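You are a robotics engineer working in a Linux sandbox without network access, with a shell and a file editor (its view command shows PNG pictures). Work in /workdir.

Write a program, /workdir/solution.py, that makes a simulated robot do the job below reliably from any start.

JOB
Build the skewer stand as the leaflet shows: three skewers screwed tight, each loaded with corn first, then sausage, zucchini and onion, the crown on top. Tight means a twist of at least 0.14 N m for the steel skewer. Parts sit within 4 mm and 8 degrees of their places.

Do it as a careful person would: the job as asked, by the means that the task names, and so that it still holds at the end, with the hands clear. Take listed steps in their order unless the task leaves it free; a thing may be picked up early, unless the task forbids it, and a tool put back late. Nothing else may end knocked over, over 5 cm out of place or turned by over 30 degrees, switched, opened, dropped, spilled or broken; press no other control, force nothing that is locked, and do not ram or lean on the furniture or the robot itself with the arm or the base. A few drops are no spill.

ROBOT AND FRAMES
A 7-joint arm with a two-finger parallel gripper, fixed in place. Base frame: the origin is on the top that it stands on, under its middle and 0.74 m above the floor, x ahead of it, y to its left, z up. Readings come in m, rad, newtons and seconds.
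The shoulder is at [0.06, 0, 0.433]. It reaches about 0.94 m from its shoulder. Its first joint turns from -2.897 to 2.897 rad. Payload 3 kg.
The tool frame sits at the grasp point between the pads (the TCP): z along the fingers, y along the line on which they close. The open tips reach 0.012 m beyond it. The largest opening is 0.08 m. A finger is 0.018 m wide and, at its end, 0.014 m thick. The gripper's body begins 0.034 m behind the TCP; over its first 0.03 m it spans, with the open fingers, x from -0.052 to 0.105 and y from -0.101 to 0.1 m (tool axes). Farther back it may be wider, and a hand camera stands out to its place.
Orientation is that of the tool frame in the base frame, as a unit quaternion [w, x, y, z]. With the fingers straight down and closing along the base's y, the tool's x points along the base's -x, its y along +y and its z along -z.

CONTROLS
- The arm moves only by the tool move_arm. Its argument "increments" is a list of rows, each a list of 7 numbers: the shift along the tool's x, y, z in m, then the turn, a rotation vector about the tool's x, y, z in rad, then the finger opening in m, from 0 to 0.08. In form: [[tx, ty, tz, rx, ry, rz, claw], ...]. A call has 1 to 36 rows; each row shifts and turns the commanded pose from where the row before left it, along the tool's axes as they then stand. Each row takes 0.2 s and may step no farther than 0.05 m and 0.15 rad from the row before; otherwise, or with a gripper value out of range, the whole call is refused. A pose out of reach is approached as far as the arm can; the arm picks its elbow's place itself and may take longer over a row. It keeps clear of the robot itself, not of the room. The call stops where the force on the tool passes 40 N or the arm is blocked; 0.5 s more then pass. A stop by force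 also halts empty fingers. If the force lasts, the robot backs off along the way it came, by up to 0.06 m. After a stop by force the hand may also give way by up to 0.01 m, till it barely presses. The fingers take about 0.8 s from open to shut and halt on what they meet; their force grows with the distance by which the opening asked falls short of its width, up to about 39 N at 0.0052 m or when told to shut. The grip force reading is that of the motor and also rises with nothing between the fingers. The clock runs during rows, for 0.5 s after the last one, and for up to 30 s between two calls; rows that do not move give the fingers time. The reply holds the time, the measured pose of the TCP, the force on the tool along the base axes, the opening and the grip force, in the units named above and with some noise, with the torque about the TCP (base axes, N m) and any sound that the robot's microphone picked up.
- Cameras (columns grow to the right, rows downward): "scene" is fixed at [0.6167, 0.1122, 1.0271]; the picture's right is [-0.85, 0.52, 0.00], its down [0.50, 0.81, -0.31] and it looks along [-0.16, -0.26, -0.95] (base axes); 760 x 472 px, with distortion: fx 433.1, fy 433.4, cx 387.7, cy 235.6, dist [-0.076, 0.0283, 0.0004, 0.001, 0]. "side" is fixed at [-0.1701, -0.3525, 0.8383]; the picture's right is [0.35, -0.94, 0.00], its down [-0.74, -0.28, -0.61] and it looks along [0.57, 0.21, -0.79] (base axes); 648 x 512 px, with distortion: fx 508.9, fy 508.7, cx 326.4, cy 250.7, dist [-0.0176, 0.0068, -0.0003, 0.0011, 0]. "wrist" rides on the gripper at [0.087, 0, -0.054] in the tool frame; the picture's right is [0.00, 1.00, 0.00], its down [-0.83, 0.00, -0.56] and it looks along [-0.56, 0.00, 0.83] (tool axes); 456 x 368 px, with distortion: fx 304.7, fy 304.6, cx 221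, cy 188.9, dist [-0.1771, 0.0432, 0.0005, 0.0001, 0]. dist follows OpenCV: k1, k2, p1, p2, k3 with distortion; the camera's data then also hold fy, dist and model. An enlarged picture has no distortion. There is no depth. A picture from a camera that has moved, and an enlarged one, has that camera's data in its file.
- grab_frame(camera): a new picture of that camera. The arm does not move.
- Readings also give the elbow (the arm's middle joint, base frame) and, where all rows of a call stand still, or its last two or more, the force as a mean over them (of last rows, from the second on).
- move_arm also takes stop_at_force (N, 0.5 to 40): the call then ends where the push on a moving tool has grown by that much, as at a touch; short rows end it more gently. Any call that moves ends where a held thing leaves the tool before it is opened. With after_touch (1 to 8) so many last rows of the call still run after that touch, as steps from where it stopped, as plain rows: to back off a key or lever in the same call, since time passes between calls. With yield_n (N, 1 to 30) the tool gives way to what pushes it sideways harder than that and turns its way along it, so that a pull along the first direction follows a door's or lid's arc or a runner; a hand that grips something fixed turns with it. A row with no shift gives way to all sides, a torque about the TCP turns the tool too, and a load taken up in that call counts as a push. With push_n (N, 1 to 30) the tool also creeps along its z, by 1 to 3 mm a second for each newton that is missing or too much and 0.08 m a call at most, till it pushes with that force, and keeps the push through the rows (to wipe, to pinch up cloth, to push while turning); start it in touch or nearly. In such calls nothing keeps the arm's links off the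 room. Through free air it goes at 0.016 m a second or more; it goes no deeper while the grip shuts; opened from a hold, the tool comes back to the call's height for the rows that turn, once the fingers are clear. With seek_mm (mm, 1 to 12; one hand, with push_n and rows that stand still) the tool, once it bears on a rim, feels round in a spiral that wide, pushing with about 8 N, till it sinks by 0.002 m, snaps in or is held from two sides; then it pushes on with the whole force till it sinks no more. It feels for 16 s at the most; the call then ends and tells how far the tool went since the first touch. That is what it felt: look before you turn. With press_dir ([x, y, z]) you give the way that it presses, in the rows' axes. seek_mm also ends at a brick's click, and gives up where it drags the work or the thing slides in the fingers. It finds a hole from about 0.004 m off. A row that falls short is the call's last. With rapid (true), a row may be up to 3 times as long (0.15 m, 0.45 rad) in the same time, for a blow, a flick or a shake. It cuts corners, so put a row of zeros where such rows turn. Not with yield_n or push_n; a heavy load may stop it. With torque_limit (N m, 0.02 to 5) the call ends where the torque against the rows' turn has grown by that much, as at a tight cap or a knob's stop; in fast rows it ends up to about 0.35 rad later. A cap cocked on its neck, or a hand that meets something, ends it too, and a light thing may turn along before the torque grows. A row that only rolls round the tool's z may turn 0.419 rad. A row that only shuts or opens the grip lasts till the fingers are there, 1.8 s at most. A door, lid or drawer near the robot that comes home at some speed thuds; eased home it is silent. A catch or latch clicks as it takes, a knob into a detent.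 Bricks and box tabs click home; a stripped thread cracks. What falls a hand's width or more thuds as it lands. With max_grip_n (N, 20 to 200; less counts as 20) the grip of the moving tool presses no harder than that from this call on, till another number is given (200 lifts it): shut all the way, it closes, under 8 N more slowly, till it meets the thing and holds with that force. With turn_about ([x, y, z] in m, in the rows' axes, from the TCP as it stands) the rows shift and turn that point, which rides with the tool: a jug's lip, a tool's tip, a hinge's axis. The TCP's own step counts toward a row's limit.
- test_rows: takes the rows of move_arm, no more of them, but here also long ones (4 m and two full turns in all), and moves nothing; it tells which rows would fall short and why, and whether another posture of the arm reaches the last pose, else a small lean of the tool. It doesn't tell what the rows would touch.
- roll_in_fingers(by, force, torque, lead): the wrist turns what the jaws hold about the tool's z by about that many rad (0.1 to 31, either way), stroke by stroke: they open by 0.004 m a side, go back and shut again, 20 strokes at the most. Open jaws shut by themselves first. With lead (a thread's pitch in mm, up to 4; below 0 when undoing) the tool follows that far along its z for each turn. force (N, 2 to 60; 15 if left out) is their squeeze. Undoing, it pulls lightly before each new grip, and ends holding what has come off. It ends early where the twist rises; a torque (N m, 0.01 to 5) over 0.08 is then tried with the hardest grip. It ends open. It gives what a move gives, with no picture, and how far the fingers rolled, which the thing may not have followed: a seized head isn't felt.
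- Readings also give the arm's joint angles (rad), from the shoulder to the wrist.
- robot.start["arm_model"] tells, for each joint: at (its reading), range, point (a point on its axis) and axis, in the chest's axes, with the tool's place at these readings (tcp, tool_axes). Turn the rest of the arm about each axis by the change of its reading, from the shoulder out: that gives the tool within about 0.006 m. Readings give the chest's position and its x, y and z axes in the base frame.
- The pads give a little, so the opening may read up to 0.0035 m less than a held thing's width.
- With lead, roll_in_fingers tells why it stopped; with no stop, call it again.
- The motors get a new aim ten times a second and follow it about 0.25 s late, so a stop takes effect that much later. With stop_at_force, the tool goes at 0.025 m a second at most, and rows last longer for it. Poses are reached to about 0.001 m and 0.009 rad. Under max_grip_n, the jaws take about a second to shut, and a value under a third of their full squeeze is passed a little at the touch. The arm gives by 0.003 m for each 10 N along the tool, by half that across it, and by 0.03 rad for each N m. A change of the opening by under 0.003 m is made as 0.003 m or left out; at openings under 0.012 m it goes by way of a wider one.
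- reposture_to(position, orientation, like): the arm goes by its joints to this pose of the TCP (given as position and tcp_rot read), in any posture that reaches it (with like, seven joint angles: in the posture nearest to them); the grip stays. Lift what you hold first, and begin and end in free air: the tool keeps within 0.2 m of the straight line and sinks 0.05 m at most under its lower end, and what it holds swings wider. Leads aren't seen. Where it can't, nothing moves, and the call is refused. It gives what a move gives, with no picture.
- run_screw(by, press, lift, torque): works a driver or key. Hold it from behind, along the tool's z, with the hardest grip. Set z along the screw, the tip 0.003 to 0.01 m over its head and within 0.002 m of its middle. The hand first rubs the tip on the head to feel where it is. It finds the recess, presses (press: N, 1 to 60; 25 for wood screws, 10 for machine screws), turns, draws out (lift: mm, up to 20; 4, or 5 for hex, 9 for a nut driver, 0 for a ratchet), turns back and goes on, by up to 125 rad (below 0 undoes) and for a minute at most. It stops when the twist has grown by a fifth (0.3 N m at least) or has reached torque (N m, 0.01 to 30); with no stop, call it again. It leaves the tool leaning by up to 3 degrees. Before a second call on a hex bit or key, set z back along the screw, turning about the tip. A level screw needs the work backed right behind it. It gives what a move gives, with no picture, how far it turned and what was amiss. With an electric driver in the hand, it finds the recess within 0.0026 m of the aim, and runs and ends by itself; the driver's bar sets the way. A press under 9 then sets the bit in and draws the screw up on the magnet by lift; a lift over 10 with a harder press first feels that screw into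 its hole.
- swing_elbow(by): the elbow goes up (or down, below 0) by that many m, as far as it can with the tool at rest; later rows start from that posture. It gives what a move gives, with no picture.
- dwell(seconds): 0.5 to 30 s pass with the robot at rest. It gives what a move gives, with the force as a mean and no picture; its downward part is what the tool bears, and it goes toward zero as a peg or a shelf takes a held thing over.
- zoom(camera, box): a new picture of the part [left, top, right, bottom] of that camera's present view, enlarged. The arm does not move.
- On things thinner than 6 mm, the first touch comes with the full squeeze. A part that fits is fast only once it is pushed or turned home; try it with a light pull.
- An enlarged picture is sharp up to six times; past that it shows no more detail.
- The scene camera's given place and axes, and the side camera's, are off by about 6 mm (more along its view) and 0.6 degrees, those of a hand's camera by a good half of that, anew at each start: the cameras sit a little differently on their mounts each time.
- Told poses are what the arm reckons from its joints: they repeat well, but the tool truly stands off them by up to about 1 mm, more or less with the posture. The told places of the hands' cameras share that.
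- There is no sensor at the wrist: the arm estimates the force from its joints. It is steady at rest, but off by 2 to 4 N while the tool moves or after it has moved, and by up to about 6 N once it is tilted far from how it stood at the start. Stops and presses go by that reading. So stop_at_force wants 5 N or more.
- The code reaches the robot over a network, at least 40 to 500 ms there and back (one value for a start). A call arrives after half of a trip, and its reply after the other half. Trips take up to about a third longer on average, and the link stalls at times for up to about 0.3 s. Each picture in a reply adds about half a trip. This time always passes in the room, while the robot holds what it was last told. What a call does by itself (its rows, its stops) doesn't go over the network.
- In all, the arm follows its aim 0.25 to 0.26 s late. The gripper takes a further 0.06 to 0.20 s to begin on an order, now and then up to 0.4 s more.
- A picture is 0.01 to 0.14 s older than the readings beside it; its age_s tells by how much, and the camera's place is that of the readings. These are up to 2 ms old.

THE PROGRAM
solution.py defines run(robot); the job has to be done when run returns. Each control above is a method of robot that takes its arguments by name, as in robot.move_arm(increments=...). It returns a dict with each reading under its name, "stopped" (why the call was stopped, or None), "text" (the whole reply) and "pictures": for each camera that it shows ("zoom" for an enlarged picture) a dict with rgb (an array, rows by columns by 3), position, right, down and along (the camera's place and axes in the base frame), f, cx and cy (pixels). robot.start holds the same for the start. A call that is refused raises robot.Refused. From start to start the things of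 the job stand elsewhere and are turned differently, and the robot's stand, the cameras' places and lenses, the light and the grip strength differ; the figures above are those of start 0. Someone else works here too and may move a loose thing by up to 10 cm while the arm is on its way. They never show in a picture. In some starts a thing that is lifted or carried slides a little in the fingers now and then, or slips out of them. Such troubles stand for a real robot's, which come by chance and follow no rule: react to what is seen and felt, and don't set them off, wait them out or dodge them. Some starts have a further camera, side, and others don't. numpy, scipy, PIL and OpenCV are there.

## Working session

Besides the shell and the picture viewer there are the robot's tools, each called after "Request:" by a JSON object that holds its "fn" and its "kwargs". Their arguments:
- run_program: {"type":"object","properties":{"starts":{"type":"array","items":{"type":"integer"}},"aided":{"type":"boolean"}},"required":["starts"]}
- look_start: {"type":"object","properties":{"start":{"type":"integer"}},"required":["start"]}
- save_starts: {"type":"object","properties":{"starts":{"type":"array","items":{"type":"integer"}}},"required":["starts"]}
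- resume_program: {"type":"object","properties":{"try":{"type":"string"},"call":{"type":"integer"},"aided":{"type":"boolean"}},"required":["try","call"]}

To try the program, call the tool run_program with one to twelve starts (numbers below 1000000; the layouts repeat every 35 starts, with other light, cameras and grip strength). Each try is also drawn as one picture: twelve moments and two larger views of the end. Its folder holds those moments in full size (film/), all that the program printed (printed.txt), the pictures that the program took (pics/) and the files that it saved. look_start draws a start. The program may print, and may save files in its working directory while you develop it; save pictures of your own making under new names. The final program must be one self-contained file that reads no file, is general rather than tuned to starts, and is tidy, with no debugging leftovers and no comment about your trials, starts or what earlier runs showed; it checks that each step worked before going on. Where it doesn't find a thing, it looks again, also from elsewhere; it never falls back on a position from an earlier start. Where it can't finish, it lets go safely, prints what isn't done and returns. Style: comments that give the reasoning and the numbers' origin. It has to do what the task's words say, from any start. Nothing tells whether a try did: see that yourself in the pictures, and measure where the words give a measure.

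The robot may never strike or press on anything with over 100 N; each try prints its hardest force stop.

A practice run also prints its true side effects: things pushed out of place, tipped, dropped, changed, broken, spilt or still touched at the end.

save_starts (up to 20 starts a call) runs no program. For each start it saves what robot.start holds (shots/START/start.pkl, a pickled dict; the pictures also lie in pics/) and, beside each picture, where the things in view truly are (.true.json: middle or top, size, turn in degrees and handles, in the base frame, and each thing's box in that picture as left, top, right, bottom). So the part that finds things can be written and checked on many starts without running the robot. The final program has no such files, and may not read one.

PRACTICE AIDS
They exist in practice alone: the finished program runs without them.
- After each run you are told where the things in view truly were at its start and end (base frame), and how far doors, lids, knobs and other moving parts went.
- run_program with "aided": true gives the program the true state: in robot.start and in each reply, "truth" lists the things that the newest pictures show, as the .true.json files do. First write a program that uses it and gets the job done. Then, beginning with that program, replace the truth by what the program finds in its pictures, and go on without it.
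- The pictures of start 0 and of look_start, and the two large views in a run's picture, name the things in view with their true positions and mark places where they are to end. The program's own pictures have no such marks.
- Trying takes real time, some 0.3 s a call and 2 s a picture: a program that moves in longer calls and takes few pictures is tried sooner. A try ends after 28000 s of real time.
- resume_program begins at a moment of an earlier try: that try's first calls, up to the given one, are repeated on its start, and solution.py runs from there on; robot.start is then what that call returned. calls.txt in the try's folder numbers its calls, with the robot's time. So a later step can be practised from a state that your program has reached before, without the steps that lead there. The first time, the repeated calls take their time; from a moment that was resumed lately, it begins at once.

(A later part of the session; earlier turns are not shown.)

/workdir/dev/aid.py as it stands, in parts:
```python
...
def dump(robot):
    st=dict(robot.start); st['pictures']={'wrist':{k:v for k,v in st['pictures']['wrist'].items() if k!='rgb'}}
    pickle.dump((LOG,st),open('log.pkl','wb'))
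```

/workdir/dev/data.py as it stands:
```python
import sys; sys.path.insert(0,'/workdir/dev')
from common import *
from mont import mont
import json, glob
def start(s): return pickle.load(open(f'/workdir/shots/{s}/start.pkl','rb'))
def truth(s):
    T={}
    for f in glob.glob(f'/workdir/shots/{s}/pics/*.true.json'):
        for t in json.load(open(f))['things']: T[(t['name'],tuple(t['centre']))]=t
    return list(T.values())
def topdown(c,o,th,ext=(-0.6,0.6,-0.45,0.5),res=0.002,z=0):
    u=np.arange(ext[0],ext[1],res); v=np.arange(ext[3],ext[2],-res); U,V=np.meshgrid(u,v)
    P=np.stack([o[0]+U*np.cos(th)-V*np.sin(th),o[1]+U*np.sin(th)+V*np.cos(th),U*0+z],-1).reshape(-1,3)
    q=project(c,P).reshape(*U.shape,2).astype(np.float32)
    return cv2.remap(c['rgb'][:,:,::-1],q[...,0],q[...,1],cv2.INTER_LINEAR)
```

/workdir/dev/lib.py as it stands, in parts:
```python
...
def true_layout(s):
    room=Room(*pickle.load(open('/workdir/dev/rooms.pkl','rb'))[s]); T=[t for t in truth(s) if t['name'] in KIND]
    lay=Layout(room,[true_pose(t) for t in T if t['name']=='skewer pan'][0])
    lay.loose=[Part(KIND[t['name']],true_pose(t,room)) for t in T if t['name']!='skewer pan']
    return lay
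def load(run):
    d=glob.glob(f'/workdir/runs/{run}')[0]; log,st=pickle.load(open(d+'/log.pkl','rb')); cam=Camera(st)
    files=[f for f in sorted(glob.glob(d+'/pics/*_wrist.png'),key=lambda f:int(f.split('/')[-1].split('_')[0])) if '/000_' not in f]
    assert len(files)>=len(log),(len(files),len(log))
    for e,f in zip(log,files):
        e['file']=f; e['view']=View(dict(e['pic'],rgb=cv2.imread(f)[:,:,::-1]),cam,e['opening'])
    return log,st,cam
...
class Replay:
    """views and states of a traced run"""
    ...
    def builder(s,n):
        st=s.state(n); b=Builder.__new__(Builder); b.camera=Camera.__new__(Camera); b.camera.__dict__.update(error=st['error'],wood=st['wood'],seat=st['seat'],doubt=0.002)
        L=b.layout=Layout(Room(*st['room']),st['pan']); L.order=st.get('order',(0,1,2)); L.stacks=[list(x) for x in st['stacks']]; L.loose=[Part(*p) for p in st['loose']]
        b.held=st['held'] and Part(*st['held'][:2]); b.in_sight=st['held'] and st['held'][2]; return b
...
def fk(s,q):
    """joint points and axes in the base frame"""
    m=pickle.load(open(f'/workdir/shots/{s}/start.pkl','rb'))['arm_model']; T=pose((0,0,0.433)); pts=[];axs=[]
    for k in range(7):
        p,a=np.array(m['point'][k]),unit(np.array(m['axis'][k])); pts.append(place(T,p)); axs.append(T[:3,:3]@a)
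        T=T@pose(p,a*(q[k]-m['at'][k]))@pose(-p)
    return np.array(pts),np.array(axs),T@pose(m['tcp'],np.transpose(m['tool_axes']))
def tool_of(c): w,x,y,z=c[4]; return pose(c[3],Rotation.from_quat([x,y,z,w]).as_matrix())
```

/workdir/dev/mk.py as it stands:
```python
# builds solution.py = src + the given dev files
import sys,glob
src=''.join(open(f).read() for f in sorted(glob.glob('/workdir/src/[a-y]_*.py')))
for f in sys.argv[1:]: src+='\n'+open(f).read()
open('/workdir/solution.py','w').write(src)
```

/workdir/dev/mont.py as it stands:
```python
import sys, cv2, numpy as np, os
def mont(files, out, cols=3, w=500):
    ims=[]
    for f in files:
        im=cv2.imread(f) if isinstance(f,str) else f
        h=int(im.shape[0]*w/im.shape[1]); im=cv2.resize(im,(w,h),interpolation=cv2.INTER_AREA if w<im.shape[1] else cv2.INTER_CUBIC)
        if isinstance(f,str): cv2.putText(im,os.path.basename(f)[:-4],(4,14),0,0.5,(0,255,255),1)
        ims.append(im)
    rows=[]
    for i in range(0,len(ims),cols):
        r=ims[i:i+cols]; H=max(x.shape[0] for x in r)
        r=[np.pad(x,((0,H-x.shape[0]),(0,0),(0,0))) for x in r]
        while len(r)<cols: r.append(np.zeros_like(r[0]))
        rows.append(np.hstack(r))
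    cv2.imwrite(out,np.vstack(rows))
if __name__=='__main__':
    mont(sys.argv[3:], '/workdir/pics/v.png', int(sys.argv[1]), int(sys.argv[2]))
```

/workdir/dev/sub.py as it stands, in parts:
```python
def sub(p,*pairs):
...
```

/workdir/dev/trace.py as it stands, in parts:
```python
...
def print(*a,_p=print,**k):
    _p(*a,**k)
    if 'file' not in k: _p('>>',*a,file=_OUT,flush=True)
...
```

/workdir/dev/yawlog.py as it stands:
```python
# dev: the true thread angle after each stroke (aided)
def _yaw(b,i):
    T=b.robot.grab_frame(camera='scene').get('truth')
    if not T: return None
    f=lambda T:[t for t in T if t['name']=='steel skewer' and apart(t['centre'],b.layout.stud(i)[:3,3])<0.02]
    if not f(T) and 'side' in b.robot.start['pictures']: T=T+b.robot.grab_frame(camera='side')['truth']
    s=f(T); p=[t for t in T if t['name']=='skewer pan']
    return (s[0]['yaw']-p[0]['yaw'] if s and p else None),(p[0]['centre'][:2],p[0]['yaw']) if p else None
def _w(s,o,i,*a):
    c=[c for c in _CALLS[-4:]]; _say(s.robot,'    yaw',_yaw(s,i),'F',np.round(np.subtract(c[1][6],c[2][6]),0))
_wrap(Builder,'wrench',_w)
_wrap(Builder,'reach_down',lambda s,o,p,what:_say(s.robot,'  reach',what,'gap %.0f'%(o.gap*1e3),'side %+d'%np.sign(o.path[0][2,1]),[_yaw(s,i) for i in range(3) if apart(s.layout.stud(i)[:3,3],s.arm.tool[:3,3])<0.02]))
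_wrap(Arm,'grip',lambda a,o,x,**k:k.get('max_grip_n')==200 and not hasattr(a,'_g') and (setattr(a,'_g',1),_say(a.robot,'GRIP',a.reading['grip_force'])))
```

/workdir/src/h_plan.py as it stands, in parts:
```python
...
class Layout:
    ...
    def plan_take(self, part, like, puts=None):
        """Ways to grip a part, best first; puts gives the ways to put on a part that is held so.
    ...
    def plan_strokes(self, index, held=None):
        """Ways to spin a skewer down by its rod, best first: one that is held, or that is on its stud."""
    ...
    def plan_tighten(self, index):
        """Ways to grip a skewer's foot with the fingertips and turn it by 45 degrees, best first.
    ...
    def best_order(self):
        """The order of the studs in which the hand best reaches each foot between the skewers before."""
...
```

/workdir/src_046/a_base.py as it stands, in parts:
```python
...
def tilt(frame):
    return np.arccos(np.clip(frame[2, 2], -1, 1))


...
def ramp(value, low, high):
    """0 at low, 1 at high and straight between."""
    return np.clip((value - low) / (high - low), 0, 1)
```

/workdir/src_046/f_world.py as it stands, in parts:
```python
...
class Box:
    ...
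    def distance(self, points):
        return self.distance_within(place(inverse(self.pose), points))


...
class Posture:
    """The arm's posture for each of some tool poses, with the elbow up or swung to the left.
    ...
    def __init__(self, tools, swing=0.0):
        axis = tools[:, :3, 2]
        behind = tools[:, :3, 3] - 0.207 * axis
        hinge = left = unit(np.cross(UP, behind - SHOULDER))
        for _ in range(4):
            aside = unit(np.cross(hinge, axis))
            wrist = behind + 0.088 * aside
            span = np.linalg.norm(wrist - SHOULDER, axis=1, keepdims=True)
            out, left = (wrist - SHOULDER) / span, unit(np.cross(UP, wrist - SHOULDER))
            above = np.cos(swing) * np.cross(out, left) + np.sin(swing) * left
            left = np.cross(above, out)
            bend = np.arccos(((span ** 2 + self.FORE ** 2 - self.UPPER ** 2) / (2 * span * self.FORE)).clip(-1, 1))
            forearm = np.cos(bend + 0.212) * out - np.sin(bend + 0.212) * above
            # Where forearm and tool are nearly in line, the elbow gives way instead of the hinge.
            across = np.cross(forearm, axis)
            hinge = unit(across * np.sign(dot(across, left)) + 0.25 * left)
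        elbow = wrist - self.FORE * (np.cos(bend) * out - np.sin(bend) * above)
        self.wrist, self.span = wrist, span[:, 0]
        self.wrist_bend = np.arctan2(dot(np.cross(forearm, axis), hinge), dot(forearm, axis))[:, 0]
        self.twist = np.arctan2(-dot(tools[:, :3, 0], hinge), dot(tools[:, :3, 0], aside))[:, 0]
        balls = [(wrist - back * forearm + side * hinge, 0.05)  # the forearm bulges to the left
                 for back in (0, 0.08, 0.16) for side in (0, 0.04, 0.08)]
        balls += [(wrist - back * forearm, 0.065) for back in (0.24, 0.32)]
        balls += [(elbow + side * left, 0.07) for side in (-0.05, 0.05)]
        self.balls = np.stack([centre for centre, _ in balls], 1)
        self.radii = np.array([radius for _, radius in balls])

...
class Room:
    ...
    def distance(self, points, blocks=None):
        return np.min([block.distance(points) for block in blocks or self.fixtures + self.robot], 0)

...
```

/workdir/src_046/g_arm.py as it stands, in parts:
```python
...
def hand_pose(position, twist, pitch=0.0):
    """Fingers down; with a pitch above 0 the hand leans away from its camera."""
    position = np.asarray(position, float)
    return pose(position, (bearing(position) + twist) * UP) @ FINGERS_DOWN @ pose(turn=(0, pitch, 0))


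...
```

```bash
cd /workdir/dev; cat > t77.py <<'EOF'
from lib import *
print(pickle.load(open('/workdir/shots/0/start.pkl','rb'))['arm_model']['range'])
rows=[]
for d in sorted(glob.glob('/workdir/runs/04[36]_*')+glob.glob('/workdir/runs/03[0-9]_*')):
    run=d.split('/')[-1]
    try: R=Replay(run); room=R.builder(10**6).layout.room
    except Exception as e: continue
    if not R.calls: continue
    s=int(run.split('start')[1])%35
    for c in R.calls:
        if c[2]!='move_arm' or not c[5] or c[0]<50: continue
        T=tool_of(c); pts,axs,_=fk(s,c[5]); wrist,fore,hinge=pts[5],axs[4],axs[5]
        balls=np.array([wrist-back*fore+side*hinge for back in (0,0.08,0.16) for side in (0,0.04,0.08)])
        true=(room.distance(balls,room.fixtures)-0.05).min()
        M=[Posture(T[None],sw) for sw in (-0.15,0.3,0)]
        model=min((room.distance(P.balls[0],room.fixtures)-P.radii).min() for P in M[:2])
        rows.append((int(run[:3]),int(run.split('start')[1]),c[0],true,model,M[2].wrist_bend[0],c[5][4],c[5][5],T[2,3],np.linalg.norm(M[2].wrist[0]-wrist),M[2].span[0]))
X=np.array(rows); pickle.dump(X,open('/tmp/x.pkl','wb')); print(len(X))
for lo,hi in ((-1,-0.2),(-0.2,0),(0,0.1),(0.1,0.2),(0.2,0.3),(0.3,0.45),(0.45,0.6),(0.6,1),(1,3)):
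    m=(X[:,5]>lo)&(X[:,5]<=hi)
    if m.any(): print(lo,hi,m.sum(),'|q5| 50/90/max',np.percentile(abs(X[m,6]),[50,90,100]).round(2),'wrist err',np.percentile(X[m,9],[50,90,100]).round(3),'model-true',np.percentile(X[m,4]-X[m,3],[50,90,100]).round(3))
for r in X[np.argsort(X[:,3])[:25]]: print(r.round(3))
EOF
python3 t77.py
```

```text
[[-2.86234, 2.86234], [-1.72788, 1.72788], [-2.86234, 2.86234], [0.10472, 3.03687], [-2.86234, 2.86234], [-0.57596, 3.12414], [-3.64774, 2.07694]]
10994
-1 -0.2 51 |q5| 50/90/max [0.53 1.89 1.99] wrist err [0.045 0.148 0.155] model-true [-0.019  0.095  0.156]
-0.2 0 94 |q5| 50/90/max [0.71 1.28 1.6 ] wrist err [0.044 0.104 0.129] model-true [-0.022  0.054  0.115]
0 0.1 100 |q5| 50/90/max [0.51 1.02 1.47] wrist err [0.033 0.072 0.082] model-true [-0.02   0.005  0.034]
0.1 0.2 517 |q5| 50/90/max [0.37 0.79 1.4 ] wrist err [0.022 0.043 0.13 ] model-true [-0.022  0.006  0.039]
0.2 0.3 939 |q5| 50/90/max [0.26 0.67 1.44] wrist err [0.015 0.034 0.079] model-true [-0.016  0.002  0.058]
0.3 0.45 3529 |q5| 50/90/max [0.09 0.37 1.49] wrist err [0.005 0.02  0.073] model-true [-0.012 -0.005  0.051]
0.45 0.6 1456 |q5| 50/90/max [0.16 0.77 1.54] wrist err [0.006 0.019 0.066] model-true [-0.011 -0.     0.047]
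0.6 1 3955 |q5| 50/90/max [0.26 0.78 1.48] wrist err [0.008 0.023 0.065] model-true [-0.009  0.002  0.058]
1 3 353 |q5| 50/90/max [0.2 0.5 0.8] wrist err [0.004 0.013 0.04 ] model-true [-0.007 -0.001  0.015]
[ 46.     50.    584.     -0.009   0.147  -0.364   1.892   0.414   0.019   0.151   0.508]
[ 46.     50.    585.     -0.009   0.147  -0.364   1.894   0.414   0.019   0.151   0.507]
[ 46.     50.    568.     -0.009   0.107  -0.169   1.285  -0.023   0.034   0.116   0.483]
[ 46.     50.    566.      0.003   0.116  -0.156   1.272   0.009   0.06    0.115   0.466]
[ 46.     50.    582.      0.009   0.164  -0.347   1.829   0.415   0.059   0.151   0.476]
[ 43.     28.    445.      0.022   0.021   0.218   0.73    0.229   0.017   0.02    0.568]
[ 43.     28.    444.      0.022   0.021   0.213   0.733   0.22    0.018   0.02    0.568]
[ 46.     50.    650.      0.023   0.039   0.266   0.827   0.126   0.018   0.016   0.556]
[ 46.     50.    649.      0.023   0.038   0.266   0.834   0.113   0.019   0.016   0.555]
[ 46.     50.    601.      0.024   0.037   0.872   0.916   1.061   0.208   0.024   0.641]
[ 43.     28.    502.      0.024   0.013   0.749   0.038   0.75    0.017   0.002   0.682]
[ 43.     28.    503.      0.024   0.013   0.749   0.038   0.75    0.016   0.002   0.682]
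[ 43.     28.    500.      0.024   0.012   0.769   0.044   0.771   0.06    0.003   0.67 ]
[ 43.     28.    505.      0.025   0.011   0.933   0.037   0.934   0.208   0.002   0.65 ]
[ 46.     50.    606.      0.026   0.033   0.727   0.738   0.806   0.018   0.017   0.679]
[ 46.     50.    607.      0.026   0.033   0.706   0.744   0.787   0.017   0.017   0.677]
[ 46.     50.    604.      0.026   0.033   0.74    0.747   0.827   0.064   0.018   0.665]
[ 43.     28.    498.      0.028   0.013   0.918   0.037   0.918   0.211   0.002   0.644]
[ 46.     36.    484.      0.028   0.021   0.429   0.332   0.445   0.017   0.011   0.628]
[ 46.     36.    485.      0.029   0.021   0.429   0.332   0.445   0.017   0.011   0.628]
[ 46.     37.    427.      0.033   0.032   0.613  -0.065   0.614   0.017   0.004   0.688]
[ 46.     37.    428.      0.034   0.032   0.614  -0.066   0.613   0.018   0.003   0.688]
[ 46.     50.    609.      0.034   0.036   0.89    0.66    0.974   0.21    0.015   0.644]
[ 43.     28.    442.      0.035   0.032   0.234   0.742   0.248   0.061   0.021   0.543]
[ 46.     36.    482.      0.035   0.027   0.441   0.333   0.456   0.061   0.012   0.609]
```

```bash
cd /workdir/dev; cat > t78.py <<'EOF'
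from lib import *
import time
out={}; t0=time.time()
for s in range(int(sys.argv[1]),35,2):
    L=true_layout(s); like=hand_pose((0.4,0,0.21),0)
    for k,p in enumerate(L.loose):
        P=L.plan_take(p,like)
        out[s,k]=(p.kind,P[0].gap,P[0].merit,np.pi-tilt(P[0].path[0]),Posture(P[0].path).wrist_bend.min()) if P else (p.kind,0,0,0,0)
    L.order=L.best_order()
    for i in range(3):
        for nm,P in (('T',L.plan_tighten(i)),('S',L.plan_strokes(i))):
            out[s,nm+str(i)]=(nm,P[0].gap,P[0].merit,np.pi-tilt(P[0].path[0]),Posture(P[0].path).wrist_bend.min()) if P else (nm,0,0,0,0)
        L.stacks[i].append('skewer')
pickle.dump(out,open(f'/tmp/{sys.argv[2]}{sys.argv[1]}.pkl','wb')); print(time.time()-t0)
EOF
(OMP_NUM_THREADS=1 python3 t78.py 0 old & OMP_NUM_THREADS=1 python3 t78.py 1 old; wait)
cd ..; python3 - <<'EOF'
import sys; sys.path.insert(0,'dev')
from sub import sub
sub('src/f_world.py','''        balls += [(wrist - back * forearm, 0.065) for back in (0.24, 0.32)]
''','''        # Rather than bend the wrist backward, the arm may roll its forearm round the tool's axis.
        for roll in np.outer((-1.9, -1.3, -0.65, 0.65, 1.3, 1.9), ramp(self.wrist_bend, 0.15, -0.2)):
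            bulge = behind + Rotation.from_rotvec(roll[:, None] * axis).apply(wrist + 0.08 * hinge - behind)
            balls.append((bulge, 0.05))
        balls += [(wrist - back * forearm, 0.065) for back in (0.24, 0.32)]
''')
EOF
cd dev; (OMP_NUM_THREADS=1 python3 t78.py 0 new & OMP_NUM_THREADS=1 python3 t78.py 1 new; wait); python3 - <<'EOF'
import pickle,numpy as np
np.set_printoptions(legacy='1.25')
o={};n={}
for k in (0,1): o.update(pickle.load(open(f'/tmp/old{k}.pkl','rb'))); n.update(pickle.load(open(f'/tmp/new{k}.pkl','rb')))
for k in o:
    if abs(o[k][2]-n[k][2])>1e-4: print(k,o[k][0],np.round(o[k][1:],3),np.round(n[k][1:],3))
print(sum(v[4]<0.1 for v in n.values()),len(n))
EOF
python3 t77.py | head -22
```

```text
169.75749015808105
186.89875292778015
192.8994700908661
208.47762274742126
(2, 12) crown [ 0.024  0.009  0.15  -0.186] [ 0.018  0.008  0.15  -0.186]
(6, 2) zucchini [ 0.014  0.008  0.3   -0.123] [0.01  0.007 0.15  0.111]
(6, 12) crown [ 0.03   0.011  0.    -0.281] [ 0.019  0.01   0.    -0.281]
(18, 5) sausage [ 0.01   0.007  0.15  -0.137] [0.01  0.006 0.    0.105]
(22, 3) onion [ 0.016  0.007  0.45  -0.161] [ 0.014  0.007  0.45  -0.164]
(22, 4) corn [0.015 0.007 0.45  0.099] [0.01  0.007 0.3   0.25 ]
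(24, 7) onion [ 0.013  0.008  0.15  -0.255] [0.011 0.008 0.15  0.127]
(30, 2) zucchini [ 0.017  0.007  0.45  -0.114] [0.009 0.005 0.3   0.151]
(34, 5) sausage [ 0.017  0.011  0.    -0.11 ] [0.015 0.01  0.15  0.125]
(1, 12) crown [ 0.03   0.011  0.    -0.326] [ 0.025  0.01   0.    -0.326]
(7, 12) crown [ 0.03   0.01   0.15  -0.182] [0.03  0.009 0.3   0.139]
(13, 7) onion [ 0.016  0.009  0.15  -0.13 ] [ 0.016  0.008  0.3   -0.355]
(15, 7) onion [ 0.012  0.009  0.15  -0.227] [ 0.01   0.005  0.15  -0.123]
(27, 9) sausage [ 0.019  0.007  0.45  -0.104] [0.01  0.006 0.3   0.176]
(33, 9) sausage [ 0.014  0.01   0.    -0.089] [0.016 0.01  0.15  0.142]
115 735
[[-2.86234, 2.86234], [-1.72788, 1.72788], [-2.86234, 2.86234], [0.10472, 3.03687], [-2.86234, 2.86234], [-0.57596, 3.12414], [-3.64774, 2.07694]]
10994
-1 -0.2 51 |q5| 50/90/max [0.53 1.89 1.99] wrist err [0.045 0.148 0.155] model-true [-0.093 -0.014 -0.007]
-0.2 0 94 |q5| 50/90/max [0.71 1.28 1.6 ] wrist err [0.044 0.104 0.129] model-true [-0.139 -0.046 -0.027]
0 0.1 100 |q5| 50/90/max [0.51 1.02 1.47] wrist err [0.033 0.072 0.082] model-true [-0.023 -0.002  0.034]
0.1 0.2 517 |q5| 50/90/max [0.37 0.79 1.4 ] wrist err [0.022 0.043 0.13 ] model-true [-0.022  0.006  0.039]
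0.2 0.3 939 |q5| 50/90/max [0.26 0.67 1.44] wrist err [0.015 0.034 0.079] model-true [-0.016  0.002  0.058]
0.3 0.45 3529 |q5| 50/90/max [0.09 0.37 1.49] wrist err [0.005 0.02  0.073] model-true [-0.012 -0.005  0.051]
0.45 0.6 1456 |q5| 50/90/max [0.16 0.77 1.54] wrist err [0.006 0.019 0.066] model-true [-0.011 -0.     0.047]
0.6 1 3955 |q5| 50/90/max [0.26 0.78 1.48] wrist err [0.008 0.023 0.065] model-true [-0.009  0.002  0.058]
1 3 353 |q5| 50/90/max [0.2 0.5 0.8] wrist err [0.004 0.013 0.04 ] model-true [-0.007 -0.001  0.015]
[ 46.     50.    584.     -0.009  -0.016  -0.364   1.892   0.414   0.019   0.151   0.508]
[ 46.     50.    585.     -0.009  -0.016  -0.364   1.894   0.414   0.019   0.151   0.507]
[ 46.     50.    568.     -0.009  -0.042  -0.169   1.285  -0.023   0.034   0.116   0.483]
[ 46.     50.    566.      0.003  -0.029  -0.156   1.272   0.009   0.06    0.115   0.466]
[ 46.     50.    582.      0.009   0.001  -0.347   1.829   0.415   0.059   0.151   0.476]
[ 43.     28.    445.      0.022   0.021   0.218   0.73    0.229   0.017   0.02    0.568]
[ 43.     28.    444.      0.022   0.021   0.213   0.733   0.22    0.018   0.02    0.568]
[ 46.     50.    650.      0.023   0.039   0.266   0.827   0.126   0.018   0.016   0.556]
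[ 46.     50.    649.      0.023   0.038   0.266   0.834   0.113   0.019   0.016   0.555]
[ 46.     50.    601.      0.024   0.037   0.872   0.916   1.061   0.208   0.024   0.641]
[ 43.     28.    502.      0.024   0.013   0.749   0.038   0.75    0.017   0.002   0.682]
```

```bash
cd /workdir && cat dev/brief.sh; python3 dev/mk.py dev/trace.py dev/yawlog.py
```

```text
#!/bin/bash
# the unusual lines of a run's traces
for d in /workdir/runs/$1; do echo "== $(basename $d) $(tail -1 $d/trace.txt) pecks: $(awk '/SCREW_ON|LOAD/{if(n>1)printf "%s:%d ",k,n; n=0;k=$2$3} /sink off/{n++} END{if(n>1)printf "%s:%d",k,n}' $d/trace.txt)"
grep -B${2:-0} -A${3:-0} ">>\|left the tool\|blocked\|limit at\|in_place False\|crack" $d/trace.txt | cut -c1-175; done
```

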